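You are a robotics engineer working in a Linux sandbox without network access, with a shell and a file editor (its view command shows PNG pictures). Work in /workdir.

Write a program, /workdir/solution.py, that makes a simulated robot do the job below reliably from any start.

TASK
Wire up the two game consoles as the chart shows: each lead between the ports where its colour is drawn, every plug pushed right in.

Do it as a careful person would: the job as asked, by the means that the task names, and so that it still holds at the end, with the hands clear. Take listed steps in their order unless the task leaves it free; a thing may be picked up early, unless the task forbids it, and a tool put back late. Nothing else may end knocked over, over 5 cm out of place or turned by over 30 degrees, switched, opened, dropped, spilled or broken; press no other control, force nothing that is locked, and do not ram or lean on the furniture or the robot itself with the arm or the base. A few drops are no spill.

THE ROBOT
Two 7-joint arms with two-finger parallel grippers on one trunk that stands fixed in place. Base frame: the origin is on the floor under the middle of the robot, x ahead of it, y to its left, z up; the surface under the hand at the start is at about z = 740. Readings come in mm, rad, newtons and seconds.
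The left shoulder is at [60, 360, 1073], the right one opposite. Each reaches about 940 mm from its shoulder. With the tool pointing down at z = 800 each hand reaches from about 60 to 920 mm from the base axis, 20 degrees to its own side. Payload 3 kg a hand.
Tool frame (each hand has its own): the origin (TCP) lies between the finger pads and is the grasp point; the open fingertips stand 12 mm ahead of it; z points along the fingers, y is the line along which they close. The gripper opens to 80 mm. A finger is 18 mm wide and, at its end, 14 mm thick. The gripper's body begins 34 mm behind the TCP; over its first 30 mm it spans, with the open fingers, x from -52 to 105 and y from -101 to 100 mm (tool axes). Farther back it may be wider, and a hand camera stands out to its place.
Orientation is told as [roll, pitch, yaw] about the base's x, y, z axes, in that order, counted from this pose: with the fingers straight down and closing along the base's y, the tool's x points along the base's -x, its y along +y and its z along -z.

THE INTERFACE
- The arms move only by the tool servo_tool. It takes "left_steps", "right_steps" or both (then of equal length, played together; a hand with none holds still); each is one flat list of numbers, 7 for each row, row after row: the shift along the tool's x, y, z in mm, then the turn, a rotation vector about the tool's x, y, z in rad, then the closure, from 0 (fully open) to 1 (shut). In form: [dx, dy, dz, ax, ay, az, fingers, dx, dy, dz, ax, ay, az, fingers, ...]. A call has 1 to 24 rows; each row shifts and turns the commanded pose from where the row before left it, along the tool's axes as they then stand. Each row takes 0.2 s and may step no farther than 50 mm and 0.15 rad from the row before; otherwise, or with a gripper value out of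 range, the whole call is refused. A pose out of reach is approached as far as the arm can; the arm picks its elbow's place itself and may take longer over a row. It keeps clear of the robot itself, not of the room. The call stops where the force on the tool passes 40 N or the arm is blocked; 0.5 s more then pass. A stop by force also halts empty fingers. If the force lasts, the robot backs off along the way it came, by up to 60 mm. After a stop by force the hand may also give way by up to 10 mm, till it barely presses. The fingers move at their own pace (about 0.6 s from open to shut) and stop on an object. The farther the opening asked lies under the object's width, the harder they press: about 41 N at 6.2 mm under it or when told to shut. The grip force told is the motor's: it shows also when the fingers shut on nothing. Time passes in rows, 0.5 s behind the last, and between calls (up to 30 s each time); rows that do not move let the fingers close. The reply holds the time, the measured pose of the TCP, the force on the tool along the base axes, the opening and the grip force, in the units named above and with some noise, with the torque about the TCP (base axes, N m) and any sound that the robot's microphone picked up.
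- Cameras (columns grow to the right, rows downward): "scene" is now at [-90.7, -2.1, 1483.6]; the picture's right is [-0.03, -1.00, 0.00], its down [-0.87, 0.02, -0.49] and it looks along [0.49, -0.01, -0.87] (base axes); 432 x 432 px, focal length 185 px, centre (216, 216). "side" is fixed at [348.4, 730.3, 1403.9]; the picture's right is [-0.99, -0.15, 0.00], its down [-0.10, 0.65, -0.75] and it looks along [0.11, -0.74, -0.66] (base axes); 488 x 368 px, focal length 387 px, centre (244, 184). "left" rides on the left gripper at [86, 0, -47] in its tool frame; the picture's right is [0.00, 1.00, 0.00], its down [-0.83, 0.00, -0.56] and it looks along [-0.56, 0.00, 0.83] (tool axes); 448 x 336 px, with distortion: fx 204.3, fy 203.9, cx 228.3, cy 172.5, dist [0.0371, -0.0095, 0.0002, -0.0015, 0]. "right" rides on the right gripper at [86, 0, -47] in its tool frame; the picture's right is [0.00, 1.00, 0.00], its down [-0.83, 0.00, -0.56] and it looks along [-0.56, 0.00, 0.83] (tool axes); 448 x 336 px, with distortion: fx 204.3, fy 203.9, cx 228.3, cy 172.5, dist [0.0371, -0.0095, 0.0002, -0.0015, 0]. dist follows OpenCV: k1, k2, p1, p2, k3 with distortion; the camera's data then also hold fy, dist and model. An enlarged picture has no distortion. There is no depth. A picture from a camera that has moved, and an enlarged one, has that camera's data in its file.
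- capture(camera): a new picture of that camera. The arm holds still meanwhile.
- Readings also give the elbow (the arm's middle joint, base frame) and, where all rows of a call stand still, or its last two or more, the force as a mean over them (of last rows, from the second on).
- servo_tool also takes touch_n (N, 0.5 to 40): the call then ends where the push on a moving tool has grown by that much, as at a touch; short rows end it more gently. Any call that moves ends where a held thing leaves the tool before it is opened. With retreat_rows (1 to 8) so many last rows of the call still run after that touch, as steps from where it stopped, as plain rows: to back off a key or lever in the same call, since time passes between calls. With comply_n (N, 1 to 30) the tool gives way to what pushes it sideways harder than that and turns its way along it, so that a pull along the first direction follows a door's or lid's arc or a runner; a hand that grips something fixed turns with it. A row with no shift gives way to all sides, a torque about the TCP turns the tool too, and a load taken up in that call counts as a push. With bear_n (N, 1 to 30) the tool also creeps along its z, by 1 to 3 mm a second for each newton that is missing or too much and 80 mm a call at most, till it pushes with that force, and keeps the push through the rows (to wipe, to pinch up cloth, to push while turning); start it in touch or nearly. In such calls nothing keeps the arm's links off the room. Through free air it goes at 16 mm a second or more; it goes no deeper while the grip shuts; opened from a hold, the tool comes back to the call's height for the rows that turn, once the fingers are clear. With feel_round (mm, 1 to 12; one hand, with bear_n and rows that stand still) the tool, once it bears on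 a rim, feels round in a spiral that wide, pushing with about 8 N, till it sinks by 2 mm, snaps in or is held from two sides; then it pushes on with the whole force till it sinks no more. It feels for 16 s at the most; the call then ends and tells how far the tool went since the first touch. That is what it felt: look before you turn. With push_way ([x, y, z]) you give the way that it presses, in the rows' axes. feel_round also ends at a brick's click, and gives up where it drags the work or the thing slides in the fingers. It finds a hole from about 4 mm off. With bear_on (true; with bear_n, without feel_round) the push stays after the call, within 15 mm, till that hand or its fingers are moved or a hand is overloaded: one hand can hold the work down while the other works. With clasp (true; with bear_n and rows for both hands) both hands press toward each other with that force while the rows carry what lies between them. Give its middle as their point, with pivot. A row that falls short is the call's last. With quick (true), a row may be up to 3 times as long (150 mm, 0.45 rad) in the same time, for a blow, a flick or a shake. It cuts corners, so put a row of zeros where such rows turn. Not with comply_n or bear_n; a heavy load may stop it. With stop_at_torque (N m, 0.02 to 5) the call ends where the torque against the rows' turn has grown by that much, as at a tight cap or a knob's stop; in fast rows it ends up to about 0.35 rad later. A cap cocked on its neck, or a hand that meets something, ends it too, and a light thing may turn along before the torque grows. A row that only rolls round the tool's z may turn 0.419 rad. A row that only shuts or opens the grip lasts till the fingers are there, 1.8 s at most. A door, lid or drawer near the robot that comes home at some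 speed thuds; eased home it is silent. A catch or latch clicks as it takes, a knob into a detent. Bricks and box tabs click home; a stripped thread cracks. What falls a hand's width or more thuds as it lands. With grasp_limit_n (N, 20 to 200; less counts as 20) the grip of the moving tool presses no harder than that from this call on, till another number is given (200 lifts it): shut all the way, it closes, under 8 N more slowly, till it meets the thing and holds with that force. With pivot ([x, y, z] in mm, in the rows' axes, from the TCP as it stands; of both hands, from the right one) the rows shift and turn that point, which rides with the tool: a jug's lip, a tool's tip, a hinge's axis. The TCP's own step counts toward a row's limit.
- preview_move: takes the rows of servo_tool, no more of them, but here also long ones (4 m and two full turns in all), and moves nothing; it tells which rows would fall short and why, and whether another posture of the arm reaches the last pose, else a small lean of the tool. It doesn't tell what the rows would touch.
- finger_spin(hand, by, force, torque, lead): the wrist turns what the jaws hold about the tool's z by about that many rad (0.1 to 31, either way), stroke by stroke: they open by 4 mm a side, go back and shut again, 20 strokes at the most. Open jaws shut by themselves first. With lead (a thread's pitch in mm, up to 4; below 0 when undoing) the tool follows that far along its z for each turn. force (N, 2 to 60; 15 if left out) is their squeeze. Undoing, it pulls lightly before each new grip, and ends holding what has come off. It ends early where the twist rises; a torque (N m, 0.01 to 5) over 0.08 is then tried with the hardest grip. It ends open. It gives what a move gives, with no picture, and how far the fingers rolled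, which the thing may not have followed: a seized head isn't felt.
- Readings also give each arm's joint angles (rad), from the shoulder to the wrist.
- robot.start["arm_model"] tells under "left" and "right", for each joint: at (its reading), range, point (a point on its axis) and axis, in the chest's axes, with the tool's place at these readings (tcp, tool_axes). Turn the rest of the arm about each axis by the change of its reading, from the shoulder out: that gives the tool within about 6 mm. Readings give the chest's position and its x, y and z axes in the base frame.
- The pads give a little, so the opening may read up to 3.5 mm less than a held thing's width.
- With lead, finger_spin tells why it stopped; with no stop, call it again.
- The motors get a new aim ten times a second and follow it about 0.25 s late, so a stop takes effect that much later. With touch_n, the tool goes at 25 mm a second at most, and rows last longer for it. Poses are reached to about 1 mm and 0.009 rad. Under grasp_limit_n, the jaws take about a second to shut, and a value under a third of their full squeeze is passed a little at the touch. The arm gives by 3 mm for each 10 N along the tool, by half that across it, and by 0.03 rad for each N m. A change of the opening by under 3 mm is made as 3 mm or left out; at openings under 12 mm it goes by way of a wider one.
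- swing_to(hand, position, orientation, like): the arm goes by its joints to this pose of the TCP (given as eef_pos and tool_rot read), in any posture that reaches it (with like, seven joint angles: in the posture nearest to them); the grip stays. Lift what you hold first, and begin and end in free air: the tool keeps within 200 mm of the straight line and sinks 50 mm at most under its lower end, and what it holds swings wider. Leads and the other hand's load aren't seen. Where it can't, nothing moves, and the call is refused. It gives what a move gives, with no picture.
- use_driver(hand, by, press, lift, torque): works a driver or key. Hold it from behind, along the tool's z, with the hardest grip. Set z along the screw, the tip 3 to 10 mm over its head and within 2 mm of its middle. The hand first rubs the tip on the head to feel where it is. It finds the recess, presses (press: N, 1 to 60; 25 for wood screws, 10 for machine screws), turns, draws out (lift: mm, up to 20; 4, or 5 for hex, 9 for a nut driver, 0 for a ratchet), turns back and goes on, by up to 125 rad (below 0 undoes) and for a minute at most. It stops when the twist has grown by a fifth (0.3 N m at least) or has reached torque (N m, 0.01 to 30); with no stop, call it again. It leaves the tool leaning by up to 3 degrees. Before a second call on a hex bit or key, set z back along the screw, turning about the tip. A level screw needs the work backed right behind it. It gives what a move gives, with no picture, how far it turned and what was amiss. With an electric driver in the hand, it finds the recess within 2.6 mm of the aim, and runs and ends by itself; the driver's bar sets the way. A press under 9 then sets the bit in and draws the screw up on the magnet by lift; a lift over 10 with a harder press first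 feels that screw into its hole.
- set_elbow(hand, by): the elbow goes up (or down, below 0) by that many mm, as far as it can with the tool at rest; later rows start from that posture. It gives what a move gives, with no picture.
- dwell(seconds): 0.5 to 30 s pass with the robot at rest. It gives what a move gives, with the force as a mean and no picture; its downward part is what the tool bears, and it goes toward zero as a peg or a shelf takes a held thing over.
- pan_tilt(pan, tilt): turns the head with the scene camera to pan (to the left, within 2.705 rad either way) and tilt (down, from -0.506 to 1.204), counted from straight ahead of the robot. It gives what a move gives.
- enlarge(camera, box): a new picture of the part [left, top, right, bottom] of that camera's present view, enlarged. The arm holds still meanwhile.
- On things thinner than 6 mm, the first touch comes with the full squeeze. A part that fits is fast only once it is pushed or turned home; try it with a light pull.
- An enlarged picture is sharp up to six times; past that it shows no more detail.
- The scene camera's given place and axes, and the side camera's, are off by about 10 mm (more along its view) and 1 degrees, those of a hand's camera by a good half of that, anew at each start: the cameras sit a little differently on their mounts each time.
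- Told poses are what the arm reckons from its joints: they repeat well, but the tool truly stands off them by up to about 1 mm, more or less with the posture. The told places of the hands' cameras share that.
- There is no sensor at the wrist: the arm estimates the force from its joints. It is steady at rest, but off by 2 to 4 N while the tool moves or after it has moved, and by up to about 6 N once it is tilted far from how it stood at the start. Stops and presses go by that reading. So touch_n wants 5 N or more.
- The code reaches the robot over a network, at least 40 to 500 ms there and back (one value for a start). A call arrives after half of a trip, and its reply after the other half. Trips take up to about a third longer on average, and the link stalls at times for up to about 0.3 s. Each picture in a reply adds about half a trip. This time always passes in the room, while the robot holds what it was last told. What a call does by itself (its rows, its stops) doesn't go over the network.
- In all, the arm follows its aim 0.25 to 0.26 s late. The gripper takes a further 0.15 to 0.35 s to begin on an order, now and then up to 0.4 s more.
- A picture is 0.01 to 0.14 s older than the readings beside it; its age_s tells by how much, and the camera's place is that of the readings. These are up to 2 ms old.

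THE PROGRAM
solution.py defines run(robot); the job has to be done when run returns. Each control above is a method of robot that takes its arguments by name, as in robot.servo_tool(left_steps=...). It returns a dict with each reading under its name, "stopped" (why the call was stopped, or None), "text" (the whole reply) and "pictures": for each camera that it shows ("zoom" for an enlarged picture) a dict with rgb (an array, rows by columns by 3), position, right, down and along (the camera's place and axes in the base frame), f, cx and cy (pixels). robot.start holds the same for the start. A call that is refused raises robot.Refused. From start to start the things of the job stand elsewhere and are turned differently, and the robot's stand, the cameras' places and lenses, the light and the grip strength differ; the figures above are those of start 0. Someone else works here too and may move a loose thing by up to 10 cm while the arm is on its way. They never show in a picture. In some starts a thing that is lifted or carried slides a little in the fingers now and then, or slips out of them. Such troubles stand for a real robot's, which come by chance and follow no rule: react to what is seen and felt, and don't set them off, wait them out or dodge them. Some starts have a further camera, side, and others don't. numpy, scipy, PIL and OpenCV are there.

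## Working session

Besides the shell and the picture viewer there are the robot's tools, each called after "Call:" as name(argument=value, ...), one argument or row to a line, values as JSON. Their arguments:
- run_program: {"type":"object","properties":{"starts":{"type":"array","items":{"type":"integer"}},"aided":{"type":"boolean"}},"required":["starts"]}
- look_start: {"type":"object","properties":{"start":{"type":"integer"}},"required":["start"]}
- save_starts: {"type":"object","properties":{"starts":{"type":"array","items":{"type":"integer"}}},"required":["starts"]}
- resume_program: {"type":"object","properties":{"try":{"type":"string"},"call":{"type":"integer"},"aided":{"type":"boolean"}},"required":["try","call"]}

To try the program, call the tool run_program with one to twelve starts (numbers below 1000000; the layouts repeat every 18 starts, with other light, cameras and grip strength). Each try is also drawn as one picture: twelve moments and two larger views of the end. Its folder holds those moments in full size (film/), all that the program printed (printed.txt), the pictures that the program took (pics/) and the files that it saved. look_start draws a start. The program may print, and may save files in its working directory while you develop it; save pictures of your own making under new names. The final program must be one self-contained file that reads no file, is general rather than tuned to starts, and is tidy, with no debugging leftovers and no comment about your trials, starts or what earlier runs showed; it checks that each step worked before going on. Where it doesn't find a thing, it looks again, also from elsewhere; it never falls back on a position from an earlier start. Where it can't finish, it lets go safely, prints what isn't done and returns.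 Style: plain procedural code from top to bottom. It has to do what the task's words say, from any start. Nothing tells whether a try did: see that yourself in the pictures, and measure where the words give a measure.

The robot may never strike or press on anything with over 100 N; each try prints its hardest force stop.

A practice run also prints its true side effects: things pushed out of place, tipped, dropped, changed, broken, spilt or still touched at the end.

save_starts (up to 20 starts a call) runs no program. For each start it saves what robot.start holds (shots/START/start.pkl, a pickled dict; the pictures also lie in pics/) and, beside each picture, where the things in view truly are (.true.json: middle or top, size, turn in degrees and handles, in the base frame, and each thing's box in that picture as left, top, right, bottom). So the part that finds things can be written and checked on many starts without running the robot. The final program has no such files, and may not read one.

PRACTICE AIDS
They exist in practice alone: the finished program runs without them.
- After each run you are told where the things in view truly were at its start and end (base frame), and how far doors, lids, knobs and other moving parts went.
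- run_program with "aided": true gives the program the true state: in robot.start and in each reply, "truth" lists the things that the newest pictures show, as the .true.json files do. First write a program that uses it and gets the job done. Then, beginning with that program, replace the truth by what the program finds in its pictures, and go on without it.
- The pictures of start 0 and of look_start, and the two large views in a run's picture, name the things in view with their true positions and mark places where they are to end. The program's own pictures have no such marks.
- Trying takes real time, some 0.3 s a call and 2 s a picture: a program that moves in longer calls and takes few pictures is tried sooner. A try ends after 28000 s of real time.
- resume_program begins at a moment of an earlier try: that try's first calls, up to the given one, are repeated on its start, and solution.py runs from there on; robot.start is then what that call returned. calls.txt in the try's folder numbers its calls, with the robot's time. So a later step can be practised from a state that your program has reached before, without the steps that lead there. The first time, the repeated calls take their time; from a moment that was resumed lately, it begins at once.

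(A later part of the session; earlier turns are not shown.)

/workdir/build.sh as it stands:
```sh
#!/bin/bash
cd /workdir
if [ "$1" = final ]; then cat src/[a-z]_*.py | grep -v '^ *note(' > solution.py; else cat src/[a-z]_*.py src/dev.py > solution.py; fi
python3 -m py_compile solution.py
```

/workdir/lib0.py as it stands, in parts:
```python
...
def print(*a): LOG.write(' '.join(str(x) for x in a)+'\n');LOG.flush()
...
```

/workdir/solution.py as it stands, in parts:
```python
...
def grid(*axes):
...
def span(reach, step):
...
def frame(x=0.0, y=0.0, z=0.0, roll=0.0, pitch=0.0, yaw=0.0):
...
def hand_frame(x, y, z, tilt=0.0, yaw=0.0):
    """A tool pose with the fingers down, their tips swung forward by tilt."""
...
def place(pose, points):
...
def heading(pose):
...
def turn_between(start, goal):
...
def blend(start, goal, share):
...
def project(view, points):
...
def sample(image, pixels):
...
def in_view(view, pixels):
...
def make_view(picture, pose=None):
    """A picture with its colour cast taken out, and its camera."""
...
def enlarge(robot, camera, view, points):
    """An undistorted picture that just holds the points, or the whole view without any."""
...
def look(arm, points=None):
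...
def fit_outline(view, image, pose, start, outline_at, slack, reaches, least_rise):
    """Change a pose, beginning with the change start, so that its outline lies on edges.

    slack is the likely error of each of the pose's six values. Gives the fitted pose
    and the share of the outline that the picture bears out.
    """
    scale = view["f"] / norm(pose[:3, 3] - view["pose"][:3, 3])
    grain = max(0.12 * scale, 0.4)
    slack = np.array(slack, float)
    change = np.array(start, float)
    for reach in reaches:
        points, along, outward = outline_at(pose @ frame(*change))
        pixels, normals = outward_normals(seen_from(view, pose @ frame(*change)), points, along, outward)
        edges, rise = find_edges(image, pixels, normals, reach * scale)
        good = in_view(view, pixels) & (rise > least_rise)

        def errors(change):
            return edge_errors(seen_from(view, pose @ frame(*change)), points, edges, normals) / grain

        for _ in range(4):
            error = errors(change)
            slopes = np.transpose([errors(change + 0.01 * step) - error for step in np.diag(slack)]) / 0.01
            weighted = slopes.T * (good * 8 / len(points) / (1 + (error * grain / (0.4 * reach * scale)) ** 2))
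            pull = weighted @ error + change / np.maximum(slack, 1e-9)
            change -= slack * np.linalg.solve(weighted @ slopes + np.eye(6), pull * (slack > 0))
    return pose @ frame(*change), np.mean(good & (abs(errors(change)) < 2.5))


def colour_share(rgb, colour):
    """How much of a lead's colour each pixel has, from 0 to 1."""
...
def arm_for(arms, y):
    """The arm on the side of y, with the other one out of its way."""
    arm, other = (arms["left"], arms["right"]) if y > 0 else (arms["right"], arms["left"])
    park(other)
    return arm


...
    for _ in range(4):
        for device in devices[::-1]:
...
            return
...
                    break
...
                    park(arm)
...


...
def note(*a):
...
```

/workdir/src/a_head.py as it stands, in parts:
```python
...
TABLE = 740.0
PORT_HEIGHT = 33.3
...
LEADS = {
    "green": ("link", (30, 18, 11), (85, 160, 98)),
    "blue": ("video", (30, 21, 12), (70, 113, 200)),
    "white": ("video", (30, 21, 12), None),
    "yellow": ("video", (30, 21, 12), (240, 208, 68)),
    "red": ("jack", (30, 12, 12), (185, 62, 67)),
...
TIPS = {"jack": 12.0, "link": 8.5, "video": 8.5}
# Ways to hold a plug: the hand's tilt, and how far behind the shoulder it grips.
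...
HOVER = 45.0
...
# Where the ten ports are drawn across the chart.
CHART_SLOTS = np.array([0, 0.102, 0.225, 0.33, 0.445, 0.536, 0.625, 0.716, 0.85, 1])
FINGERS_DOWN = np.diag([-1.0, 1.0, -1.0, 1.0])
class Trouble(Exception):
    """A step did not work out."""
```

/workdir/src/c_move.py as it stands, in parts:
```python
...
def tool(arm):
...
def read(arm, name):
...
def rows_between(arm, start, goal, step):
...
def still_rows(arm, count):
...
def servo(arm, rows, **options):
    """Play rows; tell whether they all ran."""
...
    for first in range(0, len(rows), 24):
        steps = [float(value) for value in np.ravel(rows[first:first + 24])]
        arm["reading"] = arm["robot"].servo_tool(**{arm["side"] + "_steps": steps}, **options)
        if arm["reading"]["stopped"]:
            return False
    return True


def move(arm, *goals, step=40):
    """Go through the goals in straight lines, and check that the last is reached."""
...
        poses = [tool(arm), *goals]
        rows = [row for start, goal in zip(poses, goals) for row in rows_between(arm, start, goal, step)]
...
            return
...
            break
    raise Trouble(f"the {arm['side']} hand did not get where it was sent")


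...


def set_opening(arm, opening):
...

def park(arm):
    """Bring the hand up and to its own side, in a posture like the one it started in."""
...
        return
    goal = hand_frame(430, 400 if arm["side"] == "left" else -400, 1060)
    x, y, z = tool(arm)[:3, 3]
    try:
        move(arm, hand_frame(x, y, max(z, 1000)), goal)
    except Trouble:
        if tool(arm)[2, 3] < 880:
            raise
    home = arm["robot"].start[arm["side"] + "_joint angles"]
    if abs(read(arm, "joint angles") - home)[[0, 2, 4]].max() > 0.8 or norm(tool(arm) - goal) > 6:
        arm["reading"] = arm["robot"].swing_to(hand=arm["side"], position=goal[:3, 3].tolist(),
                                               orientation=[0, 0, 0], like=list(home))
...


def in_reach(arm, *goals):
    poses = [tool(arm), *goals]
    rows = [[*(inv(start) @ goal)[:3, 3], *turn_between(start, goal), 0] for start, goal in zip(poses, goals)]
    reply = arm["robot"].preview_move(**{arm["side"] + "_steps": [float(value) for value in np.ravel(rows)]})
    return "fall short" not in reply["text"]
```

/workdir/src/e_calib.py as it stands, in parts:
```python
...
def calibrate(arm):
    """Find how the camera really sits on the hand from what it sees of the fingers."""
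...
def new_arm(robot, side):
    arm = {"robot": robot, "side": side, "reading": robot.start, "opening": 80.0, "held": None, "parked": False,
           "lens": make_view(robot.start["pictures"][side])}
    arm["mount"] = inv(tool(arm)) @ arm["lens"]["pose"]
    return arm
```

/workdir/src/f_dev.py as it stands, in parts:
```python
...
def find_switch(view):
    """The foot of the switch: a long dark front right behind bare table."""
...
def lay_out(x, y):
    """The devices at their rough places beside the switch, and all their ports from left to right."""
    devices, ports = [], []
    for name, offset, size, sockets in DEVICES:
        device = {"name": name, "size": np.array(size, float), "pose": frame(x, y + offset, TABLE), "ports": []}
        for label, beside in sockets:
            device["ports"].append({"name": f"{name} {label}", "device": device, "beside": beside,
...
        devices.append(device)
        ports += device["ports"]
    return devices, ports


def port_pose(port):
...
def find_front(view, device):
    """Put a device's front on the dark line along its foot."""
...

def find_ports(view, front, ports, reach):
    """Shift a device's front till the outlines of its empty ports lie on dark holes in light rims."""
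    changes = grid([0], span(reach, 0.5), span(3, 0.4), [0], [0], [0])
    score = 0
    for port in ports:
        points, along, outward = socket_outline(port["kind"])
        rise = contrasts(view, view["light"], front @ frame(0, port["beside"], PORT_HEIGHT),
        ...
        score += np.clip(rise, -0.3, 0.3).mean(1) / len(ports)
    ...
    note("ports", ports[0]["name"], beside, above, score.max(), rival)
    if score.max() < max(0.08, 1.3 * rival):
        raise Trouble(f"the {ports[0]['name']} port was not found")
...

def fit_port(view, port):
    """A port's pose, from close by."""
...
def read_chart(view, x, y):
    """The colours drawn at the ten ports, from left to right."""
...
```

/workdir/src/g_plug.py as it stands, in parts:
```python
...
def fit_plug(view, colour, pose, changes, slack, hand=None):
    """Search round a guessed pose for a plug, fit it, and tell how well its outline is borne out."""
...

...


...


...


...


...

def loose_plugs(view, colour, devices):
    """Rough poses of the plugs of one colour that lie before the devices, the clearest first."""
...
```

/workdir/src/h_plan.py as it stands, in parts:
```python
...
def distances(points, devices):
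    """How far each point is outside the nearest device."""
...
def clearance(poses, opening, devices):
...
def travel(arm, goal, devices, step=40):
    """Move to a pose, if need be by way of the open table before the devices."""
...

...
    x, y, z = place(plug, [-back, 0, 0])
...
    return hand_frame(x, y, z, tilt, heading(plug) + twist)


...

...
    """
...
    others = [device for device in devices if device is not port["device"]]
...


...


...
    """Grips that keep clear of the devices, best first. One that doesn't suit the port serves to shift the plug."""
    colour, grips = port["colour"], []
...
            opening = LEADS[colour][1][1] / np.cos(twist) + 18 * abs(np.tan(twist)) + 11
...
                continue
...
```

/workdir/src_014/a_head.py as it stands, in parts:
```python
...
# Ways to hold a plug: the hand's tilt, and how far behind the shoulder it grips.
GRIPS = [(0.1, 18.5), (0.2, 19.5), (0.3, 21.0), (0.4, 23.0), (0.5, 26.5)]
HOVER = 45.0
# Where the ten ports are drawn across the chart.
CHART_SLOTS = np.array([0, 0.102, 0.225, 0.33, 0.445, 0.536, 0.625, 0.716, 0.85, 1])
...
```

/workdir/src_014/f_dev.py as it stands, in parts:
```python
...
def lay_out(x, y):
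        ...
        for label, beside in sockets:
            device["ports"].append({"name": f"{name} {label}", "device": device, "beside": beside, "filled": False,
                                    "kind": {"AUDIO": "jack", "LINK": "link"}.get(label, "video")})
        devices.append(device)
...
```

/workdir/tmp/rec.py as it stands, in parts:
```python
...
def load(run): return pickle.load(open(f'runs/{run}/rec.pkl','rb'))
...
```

View /workdir/tmp/m.png

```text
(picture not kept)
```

```bash
cd /workdir && cp -r src src_014 && python3 - <<'E'
import re
def sub(path,a,b,n=1):
    s=open(path).read(); assert s.count(a)>=1,(path,a); open(path,'w').write(s.replace(a,b))
sub('src/a_head.py','GRIPS = [(0.1, 18.5), (0.2, 19.5), (0.3, 21.0), (0.4, 23.0), (0.5, 26.5)]\nHOVER = 45.0\n',
'GRIPS = [(0.1, 18.5), (0.2, 19.5), (0.3, 21.0), (0.4, 23.0), (0.5, 27.0), (0.5, 30.0)]\nHOVER = 45.0\nOVER_CORD = 3.3  # a grip this much higher keeps the fingertips off a cord on the table\nHARDEST_PUSH = 31.0\n')
sub('src/c_move.py','''    """Go through the goals in straight lines, and check that the last is reached."""
    poses = [tool(arm), *goals]
    rows = [row for start, goal in zip(poses, goals) for row in rows_between(arm, start, goal, step)]
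    servo(arm, rows + still_rows(arm, 1))
    if norm(tool(arm)[:3, 3] - goals[-1][:3, 3]) > 6 or norm(turn_between(tool(arm), goals[-1])) > 0.05:
        raise Trouble(f"the {arm['side']} hand did not get where it was sent")
''','''    """Go through the goals in straight lines, and check that the last is reached."""
    for goals in (goals, goals[-1:]):
        poses = [tool(arm), *goals]
        rows = [row for start, goal in zip(poses, goals) for row in rows_between(arm, start, goal, step)]
        if not servo(arm, rows + still_rows(arm, 1)):
            raise Trouble(f"the {arm['side']} hand was stopped: {arm['reading']['stopped']}")
        off = max(norm(tool(arm)[:3, 3] - goals[-1][:3, 3]), 100 * norm(turn_between(tool(arm), goals[-1])))
        if off < 3.5:
            return
        note("off", off, read(arm, "joint angles"))
        if off > 20:
            break
    raise Trouble(f"the {arm['side']} hand did not get where it was sent")


def feel_way(arm, goal, step, force):
    """Go toward a pose till something is touched; give the way that is left."""
    servo(arm, rows_between(arm, tool(arm), goal, step) + still_rows(arm, 1), touch_n=force)
    return norm(goal[:3, 3] - tool(arm)[:3, 3])
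''')
s=open('src/g_plug.py').read()
i=s.index('def loose_plugs')
s=s[:i]+'''def fit_held(view, colour, hand, held):
    """A plug's pose in the fingers, where it may have slid, and how well it is borne out."""
    near = grid(span(4, 1), span(0.5, 0.5), span(3, 0.5), [0], span(0.12, 0.06), [0])
    far = grid(span(15, 1), [0], span(6, 0.75), [0], span(0.32, 0.08), [0])
    slack = [2, 0.7, 2, 0, 0.05, 0.02]
    plug, share = fit_plug(view, colour, hand @ held, near, slack, hand)
    slid, _ = fit_plug(view, colour, hand @ held, far, [4, 0.7, 3, 0, 0.1, 0.02], hand)
    slid, slid_share = fit_plug(view, colour, slid, near, slack, hand)
    return (inv(hand) @ slid, slid_share) if slid_share > share + 0.06 else (inv(hand) @ plug, share)


def table_map(view, pose, xs, ys):
    """What a view shows of a grid in a level plane, and which of its points it shows."""
    pixels = project(view, place(pose, grid(xs, ys, [0]))).reshape(len(xs), len(ys), 2)
    return sample(view["rgb"], pixels), in_view(view, pixels)


def clutter(rgb):
    """Where plugs or cords lie in a map of the table with one point to the millimetre."""
    rgb = cv2.blur(rgb, (2, 2))
    level = rgb.min(2)
    white = level > 1.09 * cv2.morphologyEx(level, cv2.MORPH_OPEN, np.ones((9, 9), np.uint8))
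    return white | np.any([colour_share(rgb, colour) > 0.5 for colour in LEADS if colour != "white"], axis=0)


def cords_beside(view, plug, colour):
    """Points of the cords that lie beside a plug."""
    xs, ys = np.arange(-52.0, 8), span(40, 1)
    level = frame(*plug[:2, 3], TABLE + 3, yaw=heading(plug))
    rgb, shown = table_map(view, level, xs, ys)
    found = clutter(rgb) & shown & (abs(ys) > LEADS[colour][1][1] / 2 + 2.5)
    return place(level, grid(xs, ys, [0])[found.ravel()])


def free_spot(view, port, devices):
    """A pose on the table before a port where a plug can be laid down and taken again."""
    xs, ys = np.arange(-230.0, 0), span(130, 1)
    level = port_pose(port) @ frame(z=3 - PORT_HEIGHT)
    rgb, shown = table_map(view, level, xs, ys)
    points = grid(xs, ys, [0])
    taken = clutter(rgb) | ~shown | (distances(place(level, points), devices) < 15).reshape(shown.shape)
    crowding = cv2.blur(taken.astype(np.float32), (71, 65)).ravel()
    x, y, _ = points[(crowding + norm(points - [-80, 0, 0], axis=1) / 2500).argmin()]
    return level @ frame(x + 18, y, LEADS[port["colour"]][1][2] / 2 - 3)


def loose_plugs(view, colour, devices):
    """Rough poses of the plugs of one colour that lie before the devices, the clearest first."""
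    _, (length, width, thickness), _ = LEADS[colour]
    front = max(device["pose"][0, 3] for device in devices)
    xs, ys = np.arange(front - 400, front + 40), view["pose"][1, 3] + span(350, 1)
    level = frame(z=TABLE + 0.7 * thickness)
    rgb, shown = table_map(view, level, xs, ys)
    if colour == "white":
        grey = np.clip(rgb.min(2) * 0.8, 0, 255).astype(np.uint8)
        share = np.clip((grey / (cv2.medianBlur(grey, 51) + 1.0) - 1.01) / 0.07, 0, 1)
    else:
        share = colour_share(rgb, colour)
    points = place(level, grid(xs, ys, [0]))
    free = (distances(points, devices) > 3) & (points[:, 0] < front)
    share = (share * shown * free.reshape(share.shape)).astype(np.float32)

    yaws, scores = span(np.pi, np.pi / 24)[1:], []
    for yaw in yaws:
        x, y, _ = place(frame(yaw=-yaw), grid(span(36, 1), span(36, 1), [0])).T
        body = (abs(x) < length / 2 - 1) & (abs(y) < width / 2 - 1)
        cord = (x < -length / 2 - 3) & (x > -length / 2 - 18) & (abs(y) < 2.5)
        around = ((abs(x) < length / 2 + 11) & (abs(y) < width / 2 + 7)
                  & ((abs(y) > width / 2 + 2) | (x > length / 2 + 4) | (x < -length / 2 - 4) & (abs(y) > 6)))
        pattern = 0.8 * body / body.sum() + 0.2 * cord / cord.sum() - around / around.sum()
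        scores.append(cv2.filter2D(share, -1, pattern.reshape(73, 73).astype(np.float32)))
    best, turn = np.max(scores, axis=0), np.argmax(scores, axis=0)

    eye = view["pose"][:3, 3]
    for port in (port for device in devices for port in device["ports"] if port["plugged"]):
        middle = place(port_pose(port), [-length / 2, 0, 0])
        x, y, _ = eye + (middle - eye) * (level[2, 3] - eye[2]) / (middle[2] - eye[2])
        if port["colour"] == colour:
            cv2.circle(best, (round(y - ys[0]), round(x - xs[0])), 14, 0, -1)
    plugs = []
    while best.max() > 0.55 and len(plugs) < 4:
        row, column = np.unravel_index(best.argmax(), best.shape)
        pose = frame(xs[row], ys[column], TABLE + thickness / 2, yaw=yaws[turn[row, column]]) @ frame(length / 2)
        plugs.append({"pose": pose, "score": float(best.max())})
        note("loose", colour, pose[:2, 3], heading(pose), best.max())
        for x, y, _ in place(pose, [[-length / 2, 0, 0], [-length - 8, 0, 0]]):
            cv2.circle(best, (round(y - ys[0]), round(x - xs[0])), 17, 0, -1)
    return plugs


'''
open('src/g_plug.py','w').write(s)

s=open('src/h_plan.py').read()
i=s.index('def grip_pose')
s=s[:i]+'''def grip_pose(plug, colour, tilt, back, twist=0.0, lift=0.0):
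    """The tool pose that takes a plug with the fingertips just above what it lies on, or higher by lift."""
    x, y, z = place(plug, [-back, 0, 0])
    z += 12 * np.cos(tilt) + 9 * np.sin(tilt) + 1.6 + lift - LEADS[colour][1][2] / 2
    return hand_frame(x, y, z, tilt, heading(plug) + twist)


def room_lacking(held, port, devices):
    """How much room the hand lacks to push a plug home, even if the device slides back; and the roll for that.

    A round plug may be rolled where no other plugs are beside it.
    """
    opening = LEADS[port["colour"]][1][1] + 10
    slide = max(device["pose"][0, 3] for device in devices) - port["device"]["pose"][0, 3] + 2
    others = [device for device in devices if device is not port["device"]]
    options = []
    for roll in span(0.45, 0.15) if port["kind"] == "jack" and len(port["device"]["ports"]) == 1 else [0.0]:
        seated = port_pose(port) @ frame(roll=roll) @ inv(held)
        options.append((max(0, 2 - clearance([seated], opening, [port["device"]]),
                            3 - clearance([seated, frame(slide) @ seated], opening, others)), roll))
    return min(options, key=lambda option: option[0] + abs(option[1]))


def lands_on_cord(pose, opening, cords):
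    """Whether the fingertips would come down on a cord."""
    x, y, _ = (cords - place(pose, [0, 0, 12])).T
    along, across, _ = place(frame(yaw=-heading(pose @ FINGERS_DOWN)), np.c_[x, y, 0 * x]).T
    return np.sum((abs(along) < 11) & (abs(across) < opening / 2 + 13)) > 12


def plan_grips(plug, port, devices, cords):
    """Grips that keep clear of the devices, best first. One that doesn't suit the port serves to shift the plug."""
    colour, grips = port["colour"], []
    lacks = [room_lacking(inv(grip_pose(np.eye(4), colour, *grip)), port, devices)[0] for grip in GRIPS]
    for (tilt, back), lack in zip(GRIPS, lacks):
        for twist, lift in grid(span(0.48, 0.12), [0, OVER_CORD]):
            pose = grip_pose(plug, colour, tilt, back, twist, lift)
            opening = LEADS[colour][1][1] / np.cos(twist) + 18 * abs(np.tan(twist)) + 11
            shallow = lift > 0 and tilt > (0.15 if port["kind"] == "jack" else 0.35)
            if shallow or clearance([pose, frame(z=HOVER) @ pose], opening, devices) < 4:
                continue
            suits = lack <= min(lacks) + 1
            cost = 2 * (not suits) + 3 * (lift == 0 and lands_on_cord(pose, opening, cords))
            grips.append({"pose": pose, "held": inv(grip_pose(np.eye(4), colour, tilt, back, lift=lift)),
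                          "opening": opening, "tilt": tilt, "suits": suits,
                          "cost": cost + tilt + back / 100 + lift / 10 + 1.5 * abs(twist)})
    return sorted(grips, key=lambda grip: grip["cost"])


'''
open('src/h_plan.py','w').write(s)
E
cat > src/i_work.py <<'E'
# ---------------------------------------------------------------- the steps of the job

def go_to_look(arm, pose, devices):
    """Bring the empty hand to a pose, if need be by way of its home posture."""
    try:
        travel(arm, pose, devices)
    except Trouble:
        park(arm)
        travel(arm, pose, devices)


def front_view(arm, device, devices, number):
    """One of three views of a device's front."""
    x, y = device["pose"][:2, 3]
    half = device["size"][1] / 2 + 15
    back, beside, height = ((115, 0, 160), (135, 30, 130), (110, -30, 140))[number]
    go_to_look(arm, hand_frame(x - back, y + beside, TABLE + height, 0.15), devices)
    return look(arm, grid([x - 45, x + 35], [y - half, y + half], [TABLE, TABLE + 45]))


def survey(arm, device, devices):
    """Look at a device's front and bring its pose up to date; give the view."""
    empty = [port for port in device["ports"] if not port["plugged"]]
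    for number in range(3):
        view = front_view(arm, device, devices, number)
        try:
            front = find_front(view, device)
            device["pose"] = find_ports(view, front, empty, 45) if empty else front
            return view
        except Trouble as trouble:
            print(f"Looking again: {trouble}.")
    raise Trouble(f"the {device['name']} was not made out")


def plug_in_port(arm, view, port, devices):
    """The pose of the plug that is in a port, or None if none is seen there from any side."""
    changes = grid(np.arange(-12, 5.0), span(14, 1), [0], [0], [0], span(0.08, 0.08))
    for number in range(3):
        if number:
            view = front_view(arm, port["device"], devices, number)
        plug, share = fit_plug(view, port["colour"], port_pose(port), changes, [6, 8, 0, 0, 0, 0.05])
        note("in port", port["name"], (inv(port_pose(port)) @ plug)[:3, 3], share)
        if share > 0.6:
            return plug
    return None


def choose_plug(arm, port, devices):
    """Look over the table; give the rough pose of the loose plug that belongs to a port, and a free spot."""
    x, y = port_pose(port)[:2, 3]
    to_mate = port_pose(port["mate"])[1, 3] - y
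    doubtful = None
    for back, beside in ((130, 0), (150, 0.4 * to_mate), (190, 0), (150, 0.8 * to_mate)):
        go_to_look(arm, hand_frame(x - back, y + beside, TABLE + 210, -0.25), devices)
        view = look(arm)
        plugs = loose_plugs(view, port["colour"], devices)
        for plug in plugs:
            plug["score"] -= 0.3 * sum(norm(plug["pose"][:2, 3] - spot) < 8 for spot in port["false spots"])
        if not plugs:
            continue
        plugs.sort(key=lambda plug: -plug["score"])
        if plugs[0]["score"] > 0.8:
            ends = [plug for plug in plugs[:1 if port["mate"]["plugged"] else 2] if plug["score"] > 0.8]
            return min((plug["pose"] for plug in ends), key=lambda pose: pose[1, 3] * to_mate), view
        if doubtful is None or plugs[0]["score"] > doubtful[0]["score"]:
            doubtful = plugs[0], view
    if doubtful is None:
        raise Trouble(f"no loose {port['colour']} plug was found")
    return doubtful[0]["pose"], doubtful[1]


def reachable_grip(arm, plug, port, devices, cords):
    for grip in plan_grips(plug, port, devices, cords)[:60]:
        if in_reach(arm, frame(z=HOVER) @ grip["pose"], grip["pose"]):
            return grip
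    raise Trouble(f"the {port['colour']} plug lies where it cannot be taken")


def check_hold(arm, colour):
    if abs(read(arm, "gripper_width") - LEADS[colour][1][1] + 0.8) > 1.8:
        raise Trouble(f"the fingers do not hold the {colour} plug")


def pick_up(arm, port, devices):
    """Take the plug for a port off the table; tell whether the grip suits the port."""
    colour = port["colour"]
    rough, view = choose_plug(arm, port, devices)
    arm["spot"] = free_spot(view, port, devices)
    grip = reachable_grip(arm, rough, port, devices, np.zeros((0, 3)))
    arm["opening"] = grip["opening"]
    travel(arm, frame(z=HOVER) @ grip["pose"], devices)

    view = look(arm, place(rough, grid([-46, 12], [-36, 36], [-6, 6])))
    changes = grid(span(8, 1), span(7, 1), [0], [0], [0], span(0.2, 0.05))
    plug, share = fit_plug(view, colour, rough, changes, [5, 5, 0, 0, 0, 0.15])
    note("hover", colour, plug[:2, 3], heading(plug), (inv(rough) @ plug)[:2, 3], share, "spot", arm["spot"][:2, 3])
    if share < 0.55:
        port["false spots"].append(rough[:2, 3])
        raise Trouble(f"the {colour} plug is not where it seemed to be")
    grip = reachable_grip(arm, plug, port, devices, cords_beside(view, plug, colour))
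    note("grip", grip["tilt"], grip["cost"], grip["opening"], grip["held"][:3, 3], grip["suits"])

    arm["opening"] = grip["opening"]
    move(arm, frame(z=HOVER) @ grip["pose"], frame(z=18) @ grip["pose"], step=15)
    feel_way(arm, grip["pose"], 2, 8)
    short = tool(arm)[2, 3] - grip["pose"][2, 3]
    if short > 4.5:
        raise Trouble(f"something is in the fingers' way at the {colour} plug")
    set_opening(arm, 0)
    note("closed", read(arm, "gripper_width"), read(arm, "grip_force"), short, read(arm, "force"))
    check_hold(arm, colour)
    arm["held"] = inv(frame(z=short) @ grip["pose"]) @ grip["pose"] @ grip["held"]
    move(arm, frame(z=HOVER) @ tool(arm), step=12)
    return grip["suits"]


def release(arm):
    """Open the fingers and draw them back along themselves till they are above all plugs."""
    if arm["opening"] == 0:
        set_opening(arm, max(read(arm, "gripper_width") + 11, 23))
    arm["held"] = None
    pose = tool(arm)
    rise = TABLE + PORT_HEIGHT + 45 - pose[2, 3]
    if rise > 0:
        move(arm, pose @ frame(z=rise / pose[2, 2]), step=15)


def let_go(arm, devices):
    """Lay what the fingers hold on a free spot, or else straight down, and lift the empty hand."""
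    if arm["held"] is not None and read(arm, "gripper_width") > 7:
        try:
            travel(arm, frame(z=HOVER - 10) @ arm["spot"] @ inv(arm["held"]), devices, step=20)
        except Trouble as trouble:
            print(f"Laying the plug down where it is: {trouble}.")
        tips = place(tool(arm), grid([-9, 9], [-10, 10], [12]))[:, 2].min()
        feel_way(arm, frame(z=TABLE + 2 - tips) @ tool(arm), 3, 6)
    release(arm)


def sight(arm, port, devices):
    """Bring the plug just before its port and measure both; give the pose in which the plug is home."""
    colour, planned = port["colour"], arm["held"]
    lack, roll = room_lacking(planned, port, devices)
    low = 12 if tool(arm)[0, 2] > 0.25 else 4
    before = port_pose(port) @ frame(roll=roll) @ frame(-28, 0, -low) @ inv(planned)
    travel(arm, frame(z=low + 18) @ before, devices, step=20)
    move(arm, before, step=10)
    check_hold(arm, colour)
    body = place(tool(arm) @ planned, grid([-38, 4], [-14, 14], [-9, 9]))
    view = look(arm, np.vstack([body, place(port_pose(port), grid([0], [-13, 13], [-7, 8]))]))
    held, share = fit_held(view, colour, tool(arm), planned)
    slide = (inv(planned) @ held)[:3, 3]
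    note("held", colour, slide, turn_between(planned, held) * 100, share, "lack", lack, "roll", roll)
    if share < 0.6:
        raise Trouble(f"the {colour} plug was not made out in the fingers")
    arm["held"] = held
    if (norm(slide) > 6 or norm(turn_between(planned, held)) > 0.15
            or room_lacking(held, port, devices)[0] > lack + 2.5):
        raise Trouble(f"the {colour} plug has slid in the fingers")
    return fit_port(view, port) @ frame(roll=roll)


def line_up(arm, home, tip):
    """Close in on the port, taking out what the arm falls short sideways, till the tip is about to enter."""
    way = home[:3, 0]
    move(arm, home @ frame(-tip - 9) @ inv(arm["held"]), step=5)
    rest = read(arm, "force")
    for gap in (6.5, 4.5, 3, 1.5):
        goal = home @ frame(-tip - gap) @ inv(arm["held"])
        ahead = frame(*(way * ((goal - tool(arm))[:3, 3] @ way))) @ tool(arm)
        move(arm, blend(ahead, goal, 0.6), step=5)
        if (rest - read(arm, "force")) @ way > 8:
            raise Trouble("the plug met something before its port")
    note("lined", (inv(home) @ tool(arm) @ arm["held"])[:3, 3], read(arm, "force"), read(arm, "joint angles"))


def push(arm, way, stride):
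    """Push in short strides till the plug snaps in or goes no farther, and ease off; tell whether it snapped."""
    rest, start, sent = read(arm, "force"), tool(arm)[:3, 3], 0.0
    while True:
        ran = servo(arm, rows_between(arm, tool(arm), frame(*(stride * way)) @ tool(arm), 0.75) + still_rows(arm, 2))
        sent, stride = sent + stride, 1.5
        gone, force = (tool(arm)[:3, 3] - start) @ way, (rest - read(arm, "force")) @ way
        snapped = "snap" in arm["reading"]["text"]
        note("  push", tool(arm)[:3, 3] - start, force, read(arm, "force") - rest)
        if snapped or not ran or force > HARDEST_PUSH or sent > 60:
            break
    if ran and force > 4:
        ease = frame(*(-np.clip(0.7 * (sent - gone), 0.5, 0.3 * force) * way))
        servo(arm, rows_between(arm, tool(arm), ease @ tool(arm), 1) + still_rows(arm, 1))
    note("  eased", tool(arm)[:3, 3] - start, read(arm, "force") - rest)
    return snapped


def insert(arm, port, devices):
    """Fetch a port's plug and push it in."""
    colour, tip = port["colour"], TIPS[port["kind"]]
    if not pick_up(arm, port, devices):
        raise Trouble(f"the {colour} plug has to be laid down and taken anew")
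    home = sight(arm, port, devices)
    line_up(arm, home, tip)
    way = home[:3, 0]
    port["plugged"] = True
    port["home"] = push(arm, way, 4.5)
    if not port["home"] and feel_way(arm, frame(*(-(tip + 8) * way)) @ tool(arm), 1.5, 8) < 5:
        port["plugged"] = False
        raise Trouble(f"the {colour} plug did not go into the {port['name']} port")
    release(arm)


def press_in(arm, port, plug, devices):
    """Take a plug that is part way in its port, farther back if room is short, and push it home."""
    colour = port["colour"]
    holds = [inv(grip_pose(np.eye(4), colour, tilt, back + 3, lift=-5)) for tilt, back in GRIPS + [(0.5, 33)]]
    held = min(holds, key=lambda held: room_lacking(held, port, devices)[0])
    pose = plug @ frame(roll=room_lacking(held, port, devices)[1]) @ inv(held)
    arm["opening"] = LEADS[colour][1][1] + 12
    go_to_look(arm, pose @ frame(z=-HOVER), devices)
    if feel_way(arm, pose, 3, 8) > 4:
        raise Trouble(f"something is in the fingers' way at the {port['name']} port")
    set_opening(arm, 0)
    check_hold(arm, colour)
    port["home"] = push(arm, port_pose(port)[:3, 0], 1.5)
    port["pressed"] += 1
    release(arm)


def inspect(arm, view, port, devices):
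    """Bring what is known of a port into line with what is seen; give the pose of the plug in it."""
    plug = plug_in_port(arm, view, port, devices) if port["plugged"] else None
    if plug is None:
        port["plugged"] = port["home"] = False
    else:
        gap = -(inv(port_pose(port)) @ plug)[0, 3]
        port["home"] = gap < 5 if port["home"] else gap < 2 and port["pressed"] > 1
    return plug


def connect(arm, port, devices):
    """One attempt to get the right plug home in a port, and a look at the outcome."""
    was_plugged = port["plugged"]
    plug = inspect(arm, survey(arm, port["device"], devices), port, devices)
    if port["home"]:
        return
    if plug is not None:
        press_in(arm, port, plug, devices)
    else:
        if was_plugged:
            survey(arm, port["device"], devices)
        insert(arm, port, devices)
    inspect(arm, survey(arm, port["device"], devices), port, devices)
    if not port["home"]:
        raise Trouble(f"the plug in the {port['name']} port is not home")


E
cat > src/z_run.py <<'E'
# ---------------------------------------------------------------- the whole job

def arm_for(arms, y):
    """The arm on the side of y, with the other one out of its way."""
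    arm, other = (arms["left"], arms["right"]) if y > 0 else (arms["right"], arms["left"])
    if not other["parked"]:
        park(other)
    arm["parked"] = False
    return arm


def prepare(arm):
    """Park a hand and calibrate its camera, before other backgrounds if the first won't do."""
    park(arm)
    x, y, z = tool(arm)[:3, 3]
    for back, turn in ((0, 0), (60, 0.5), (-40, -0.5)):
        try:
            move(arm, hand_frame(x - back, y, z, -back / 200, turn))
            return calibrate(arm)
        except Trouble as trouble:
            print(f"Looking again: {trouble}.")
    raise Trouble(f"the {arm['side']} camera could not be calibrated")


def locate_switch(arms):
    for side, x, y in ((1, 430, -20), (-1, 430, -60), (1, 520, 30), (-1, 360, -20)):
        arm = arm_for(arms, side)
        try:
            move(arm, hand_frame(x, y, 1050))
            return find_switch(look(arm))
        except Trouble as trouble:
            print(f"Looking again: {trouble}.")
    raise Trouble("the video switch was not found")


def chart_colours(robot, arms, x, y, ports):
    """Read the chart with the head's camera, or else with the left hand's."""
    corners = grid([x + 300], [y - 200, y + 500], [850, 1150])
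    for arm in arms.values():
        park(arm)
    for camera, pan, tilt in (("scene", 0, 0.6), ("scene", 0.2, 0.45), ("left", 0, 0.65), ("left", -0.15, 0.75)):
        try:
            if camera == "scene":
                robot.pan_tilt(pan=pan, tilt=tilt)
                scene = make_view(robot.capture(camera="scene")["pictures"]["scene"])
                view = make_view(enlarge(robot, "scene", scene, corners))
            else:
                arm = arm_for(arms, 1)
                move(arm, hand_frame(x - 80, y + 150 - 300 * pan, 1080, tilt, pan))
                view = look(arm, corners)
            colours = read_chart(view, x, y)
            if any(LEADS[colour][0] != port["kind"] for colour, port in zip(colours, ports)):
                raise Trouble("the chart as read does not suit the ports")
            return colours
        except Trouble as trouble:
            print(f"Looking again: {trouble}.")
    raise Trouble("the chart was not made out")


def attempt(step, arm, thing, devices):
    """Run a step; if it goes wrong, say so and leave the hand empty and free."""
    try:
        step(arm, thing, devices)
    except (Trouble, arm["robot"].Refused) as trouble:
        print(f"At the {thing['name']}: {trouble}.")
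        note("TROUBLE", trouble)
        free_hand(arm, devices)


def free_hand(arm, devices):
    try:
        let_go(arm, devices)
    except (Trouble, arm["robot"].Refused) as trouble:
        print(f"While letting go: {trouble}.")
        note("TROUBLE letting go", trouble)


def check_device(arm, device, devices):
    view = survey(arm, device, devices)
    for port in device["ports"]:
        inspect(arm, view, port, devices)


def wire_up(arms, devices, ports):
    """Work through the leads, short ones first, then check every port and go over what is amiss."""
    for sweep in range(4):
        for device in devices[::-1]:
            attempt(check_device, arm_for(arms, device["pose"][1, 3]), device, devices)
        if all(port["home"] for port in ports):
            return
        for port in sorted(ports, key=lambda port: list(LEADS).index(port["colour"])):
            for number in range(4):
                if port["home"]:
                    break
                y = port_pose(port)[1, 3]
                other_hand = number == 3 and abs(y) < 150
                arm = arm_for(arms, -y if other_hand else y)
                note("=====", port["name"], port["colour"], arm["side"], number)
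                if number > 1:
                    park(arm)
                attempt(connect, arm_for(arms, -y if other_hand else y), port, devices)


def run(robot):
    arms = {side: new_arm(robot, side) for side in ("left", "right")}
    devices, ports = [], []
    try:
        for arm in arms.values():
            prepare(arm)
        x, y = locate_switch(arms)
        devices, ports = lay_out(x, y)
        for port, colour in zip(ports, chart_colours(robot, arms, x, y, ports)):
            port["colour"] = colour
        for port in ports:
            port["mate"] = next(other for other in ports if other is not port and other["colour"] == port["colour"])
        wire_up(arms, devices, ports)
    except (Trouble, robot.Refused) as trouble:
        print(f"Giving up: {trouble}.")
    for arm in arms.values():
        free_hand(arm, devices)
        try:
            park(arm)
        except (Trouble, robot.Refused) as trouble:
            print(f"While parking: {trouble}.")
    undone = [port["name"] for port in ports if not port["home"]] if ports else ["all ports"]
    print("Not done: " + ", ".join(undone) if undone else "All ten plugs are home.")
E
python3 - <<'E'
def sub(path,a,b):
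    s=open(path).read(); assert s.count(a)>=1,(path,a); open(path,'w').write(s.replace(a,b))
sub('src/f_dev.py','''            device["ports"].append({"name": f"{name} {label}", "device": device, "beside": beside, "filled": False,
                                    "kind": {"AUDIO": "jack", "LINK": "link"}.get(label, "video")})''','''            device["ports"].append({"name": f"{name} {label}", "device": device, "beside": beside,
                                    "kind": {"AUDIO": "jack", "LINK": "link"}.get(label, "video"),
                                    "plugged": False, "home": False, "pressed": 0, "false spots": []})''')
sub('src/e_calib.py','''"opening": 80.0,
''','''"opening": 80.0, "held": None, "parked": False,
''')
sub('src/c_move.py','''    """Bring the hand up and to its own side, in a posture like the one it started in."""
''','''    """Bring the hand up and to its own side, in a posture like the one it started in."""
    if arm["parked"]:
        return
''')
sub('src/c_move.py','''like=list(home))
''','''like=list(home))
    arm["parked"] = True
''')
sub('src/c_move.py','''    """Play rows; tell whether they all ran."""
''','''    """Play rows; tell whether they all ran."""
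    arm["parked"] = False
''')
sub('src/z_run.py','''    if not other["parked"]:
        park(other)
    arm["parked"] = False
    return arm''','''    park(other)
    return arm''')
sub('src/z_run.py','''                other_hand = number == 3 and abs(y) < 150
                arm = arm_for(arms, -y if other_hand else y)
''','''                arm = arm_for(arms, -y if number == 3 and abs(y) < 150 else y)
''')
sub('src/z_run.py','attempt(connect, arm_for(arms, -y if other_hand else y), port, devices)','attempt(connect, arm, port, devices)')
sub('src/z_run.py','for sweep in range(4):','for _ in range(4):')
E
./build.sh && python3 -m pyflakes solution.py 2>/dev/null
```

```text
(no output)
```

```bash
cd /workdir && python3 - <<'E'
import sys; sys.path[:0]=['/workdir','/workdir/tmp']
import rec,numpy as np
np.set_printoptions(precision=2,suppress=True,linewidth=200)
st,R=rec.load('014_start9')
for i in list(range(333,355)):
    n,kw,r=R[i]
    if 'right_eef_pos' in r: print(i+1,n[:6],'%.0f'%r['clock'],np.array(r['right_eef_pos']).round(),np.array(r['right_tool_rot']),np.array(r['right_joint angles']),np.array(r['right_elbow']).round())
print(R[348][2]['text'][:500])
E
```

```text
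334 servo_ 493 [ 399. -434.  901.] [-0.   -0.15  0.  ] [-2.38  0.64  1.9   2.89 -1.08  0.62  0.49] [  -7. -532. 1342.]
336 servo_ 495 [ 386. -432.  950.] [-0.    0.26 -0.  ] [-2.24  0.68  2.02  2.67 -0.66  1.2   0.34] [  13. -541. 1341.]
339 servo_ 499 [ 435. -409.  801.] [ 0.   -0.4   0.12] [-1.74  0.81  1.13  2.7  -2.12  0.46  1.14] [  92. -622. 1265.]
341 servo_ 500 [ 432. -408.  775.] [-0.   -0.4   0.14] [-1.69  0.9   1.05  2.67 -2.23  0.5   1.17] [  99. -639. 1238.]
342 servo_ 503 [ 432. -409.  756.] [ 0.   -0.4   0.13] [-1.65  0.95  1.    2.64 -2.27  0.53  1.17] [ 106. -647. 1221.]
343 servo_ 505 [ 432. -409.  756.] [ 0.   -0.4   0.13] [-1.65  0.95  1.    2.64 -2.27  0.53  1.17] [ 106. -647. 1221.]
344 servo_ 507 [ 432. -409.  802.] [ 0.   -0.4   0.13] [-1.74  0.79  1.13  2.71 -2.11  0.44  1.12] [  92. -619. 1270.]
345 servo_ 508 [ 448. -424.  802.] [ 0.   -0.4  -0.14] [-1.74  0.84  1.18  2.69 -2.1   0.59  1.38] [  92. -626. 1260.]
346 servo_ 512 [ 448. -424.  756.] [ 0.   -0.4  -0.14] [-1.64  0.96  1.04  2.63 -2.26  0.65  1.44] [ 110. -648. 1219.]
347 servo_ 514 [ 448. -424.  756.] [ 0.   -0.4  -0.14] [-1.64  0.96  1.04  2.63 -2.26  0.65  1.44] [ 110. -648. 1219.]
348 servo_ 515 [ 422. -420.  818.] [ 0.01 -0.4  -0.14] [-1.86  0.75  1.26  2.78 -2.09  0.53  1.39] [  69. -607. 1286.]
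349 servo_ 516 [ 415. -424.  847.] [-0.01 -0.31 -0.09] [-1.99  0.59  1.43  2.82 -1.74  0.43  1.11] [  58. -564. 1328.]
350 servo_ 522 [ 399. -433.  898.] [ 0.   -0.16  0.  ] [ 0.98  0.32 -1.43  2.51 -2.38 -0.57  2.07] [ 189. -314. 1369.]
352 servo_ 523 [ 399. -434.  898.] [ 0.   -0.16  0.  ] [ 0.98  0.32 -1.43  2.51 -2.38 -0.57  2.07] [ 189. -314. 1369.]
353 servo_ 524 [ 399. -434.  898.] [ 0.   -0.16  0.  ] [ 0.98  0.32 -1.43  2.51 -2.38 -0.57  2.07] [ 189. -314. 1369.]
354 servo_ 525 [ 398. -434.  899.] [ 0.   -0.16  0.  ] [ 0.99  0.32 -1.44  2.51 -2.38 -0.57  2.08] [ 188. -314. 1370.]
355 swing_ 529 [ 430. -400. 1060.] [ 0. -0. -0.] [-0.38 -0.55  0.26  2.63  0.15  1.06 -0.24] [ -23. -304. 1384.]
clock: 516.5
left_eef_pos: [430.0, 399.9, 1060.4]
left_tool_rot: [0.0, 0.0, -0.002]
left_force: [1.9, 0.3, 1.7]
left_moment: [-0.03, -0.06, 0.04]
left_gripper_width: 31.1
left_grip_force: 0.0
left_joint angles: [0.37, -0.592, -0.449, 2.618, -0.278, 1.086, 0.12]
left_elbow: [-33.9, 435.1, 1377.1]
right_eef_pos: [415.1, -424.5, 847.3]
right_tool_rot: [-0.005, -0.312, -0.089]
right_force: [0.2, 1.5, -1.3]
right_moment: [-0.1, 0.01, -0.11]
right_gripper_width: 24.3
right_grip_force: 0.0
right_joint 
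```

```bash
cd /workdir && python3 - <<'E'
def sub(path,a,b):
    s=open(path).read(); assert s.count(a)>=1,(path,a); open(path,'w').write(s.replace(a,b))
s=open('src/c_move.py').read()
i,j=s.index('def park'),s.index('def in_reach')
s=s[:i]+'''def twisted(arm):
    """Whether the arm has worked itself into a posture unlike the one it started in."""
    home = arm["robot"].start[arm["side"] + "_joint angles"]
    return abs(read(arm, "joint angles") - home)[[0, 2, 4]].max() > 1.0


def park(arm):
    """Bring the hand back from the devices, up and to its own side, in a posture like the one it started in."""
    if arm["parked"]:
        return
    goal = hand_frame(430, 400 if arm["side"] == "left" else -400, 1060)
    x, y, z = tool(arm)[:3, 3]
    back, rise = np.clip(x - 380, 0, 75), max(1000 - z, 0)
    clear = frame(-back, 0, rise / 3) @ tool(arm)
    for path in ([clear, hand_frame(x - back, y, z + rise), goal], [frame(z=rise * 2 / 3) @ clear]):
        try:
            move(arm, *path)
            break
        except Trouble:
            if tool(arm)[2, 3] > 950:
                break
    if tool(arm)[2, 3] < 880:
        raise Trouble(f"the {arm['side']} hand cannot be lifted")
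    if twisted(arm) or norm(tool(arm) - goal) > 6:
        arm["reading"] = arm["robot"].swing_to(hand=arm["side"], position=goal[:3, 3].tolist(), orientation=[0, 0, 0],
                                               like=list(arm["robot"].start[arm["side"] + "_joint angles"]))
    arm["parked"] = True


'''+s[j:]
open('src/c_move.py','w').write(s)
sub('src/z_run.py','if number > 1:','if number > 1 or twisted(arm):')
sub('src/f_dev.py','def find_ports(view, front, ports, reach):','def find_ports(view, front, ports, reach, least_score):')
sub('src/f_dev.py','max(0.08, 1.3 * rival)','max(least_score, 1.3 * rival)')
sub('src/i_work.py','find_ports(view, front, empty, 45)','find_ports(view, front, empty, 45, 0.12)')
s=open('src/i_work.py').read()
i,j=s.index('def plug_in_port'),s.index('def choose_plug')
s=s[:i]+'''def shows_empty(view, port):
    try:
        find_ports(view, port["device"]["pose"], [port], 16, 0.2)
        return True
    except Trouble:
        return False


def inspect(arm, view, port, devices):
    """Bring what is known of a port into line with what is seen; give the pose of the plug in it, if any."""
    changes = grid(np.arange(-12, 5.0), span(14, 1), [0], [0], [0], span(0.08, 0.08))
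    for number in range(3):
        if number:
            view = front_view(arm, port["device"], devices, number)
        if not port["plugged"] or shows_empty(view, port):
            port["plugged"] = port["home"] = False
            return None
        plug, share = fit_plug(view, port["colour"], port_pose(port), changes, [6, 8, 0, 0, 0, 0.05])
        note("in port", port["name"], (inv(port_pose(port)) @ plug)[:3, 3], share)
        if share > 0.55:
            gap = -(inv(port_pose(port)) @ plug)[0, 3]
            port["home"] = gap < 5 if port["home"] else gap < 2 and port["pressed"] > 1
            return plug
    raise Trouble(f"the {port['name']} port was not made out")


'''+s[j:]
i,j=s.index('def inspect',s.index('def press_in')),s.index('def connect')
s=s[:i]+s[j:]
open('src/i_work.py','w').write(s)
sub('src/i_work.py','''    if ran and force > 4:
        ease = frame(*(-np.clip(0.7 * (sent - gone), 0.5, 0.3 * force) * way))
''','''    if ran and force > 4:
        ease = frame(*(-(0.7 if snapped else 1.0) * np.clip(sent - gone, 1, 0.4 * force) * way))
''')
sub('src/i_work.py','tool(arm), 1.5, 8) < 5:','tool(arm), 1.5, 10) < 8:')
E
./build.sh && python3 - <<'E'
import sys; sys.path[:0]=['/workdir','/workdir/tmp']
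from solution import *
import time
devices,ports=lay_out(525,-40)
for p,c in zip(ports,'yellow green green blue blue yellow red white white red'.split()): p['colour']=c
for d,(x,y,a) in zip(devices,[(504.7,350,.01),(523,175,0),(523.7,-39.5,-.01),(496,-265.5,-.01),(515.3,-433,-.14)]): d['pose']=frame(x,y,TABLE,yaw=a)
for p in ports:
    print(p['name'],[tuple(np.round(room_lacking(inv(grip_pose(np.eye(4),p['colour'],*g)),p,devices),2).tolist()) for g in GRIPS])
t=time.time();g=plan_grips(frame(460,-410,746,yaw=.13),ports[9],devices,np.zeros((0,3)));print(time.time()-t,[(x['tilt'],round(x['cost'],2),x['suits']) for x in g[:4]])
E
```

```text
grey console VIDEO [(0.0, 0.0), (0.0, 0.0), (0.0, 0.0), (0.0, 0.0), (0.0, 0.0), (0.0, 0.0)]
grey console LINK [(0.0, 0.0), (0.0, 0.0), (0.0, 0.0), (0.0, 0.0), (0.0, 0.0), (0.0, 0.0)]
cream console LINK [(0.0, 0.0), (0.0, 0.0), (0.0, 0.0), (0.0, 0.0), (0.0, 0.0), (0.0, 0.0)]
cream console VIDEO [(0.0, 0.0), (0.0, 0.0), (0.0, 0.0), (0.0, 0.0), (0.0, 0.0), (0.0, 0.0)]
switch IN 1 [(0.0, 0.0), (0.0, 0.0), (0.0, 0.0), (0.0, 0.0), (0.0, 0.0), (0.0, 0.0)]
switch IN 2 [(0.0, 0.0), (0.0, 0.0), (0.0, 0.0), (0.0, 0.0), (0.0, 0.0), (0.0, 0.0)]
switch AUDIO [(5.41, 0.0), (3.42, 0.0), (0.0, 0.0), (0.0, 0.0), (0.0, 0.0), (0.0, 0.0)]
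switch OUT [(32.8, 0.0), (22.81, 0.0), (14.2, 0.0), (8.47, 0.0), (0.74, 0.0), (0.0, 0.0)]
monitor VIDEO [(30.3, 0.0), (24.13, 0.0), (17.05, 0.0), (9.11, 0.0), (0.0, 0.0), (0.0, 0.0)]
speaker AUDIO [(30.3, 0.0), (24.13, 0.15), (17.05, 0.3), (9.11, 0.3), (0.0, 0.45), (0.0, 0.45)]
0.09874677658081055 [(0.5, np.float64(0.77), True), (0.5, np.float64(0.8), True), (0.5, np.float64(0.95), True), (0.5, np.float64(0.95), True)]
```

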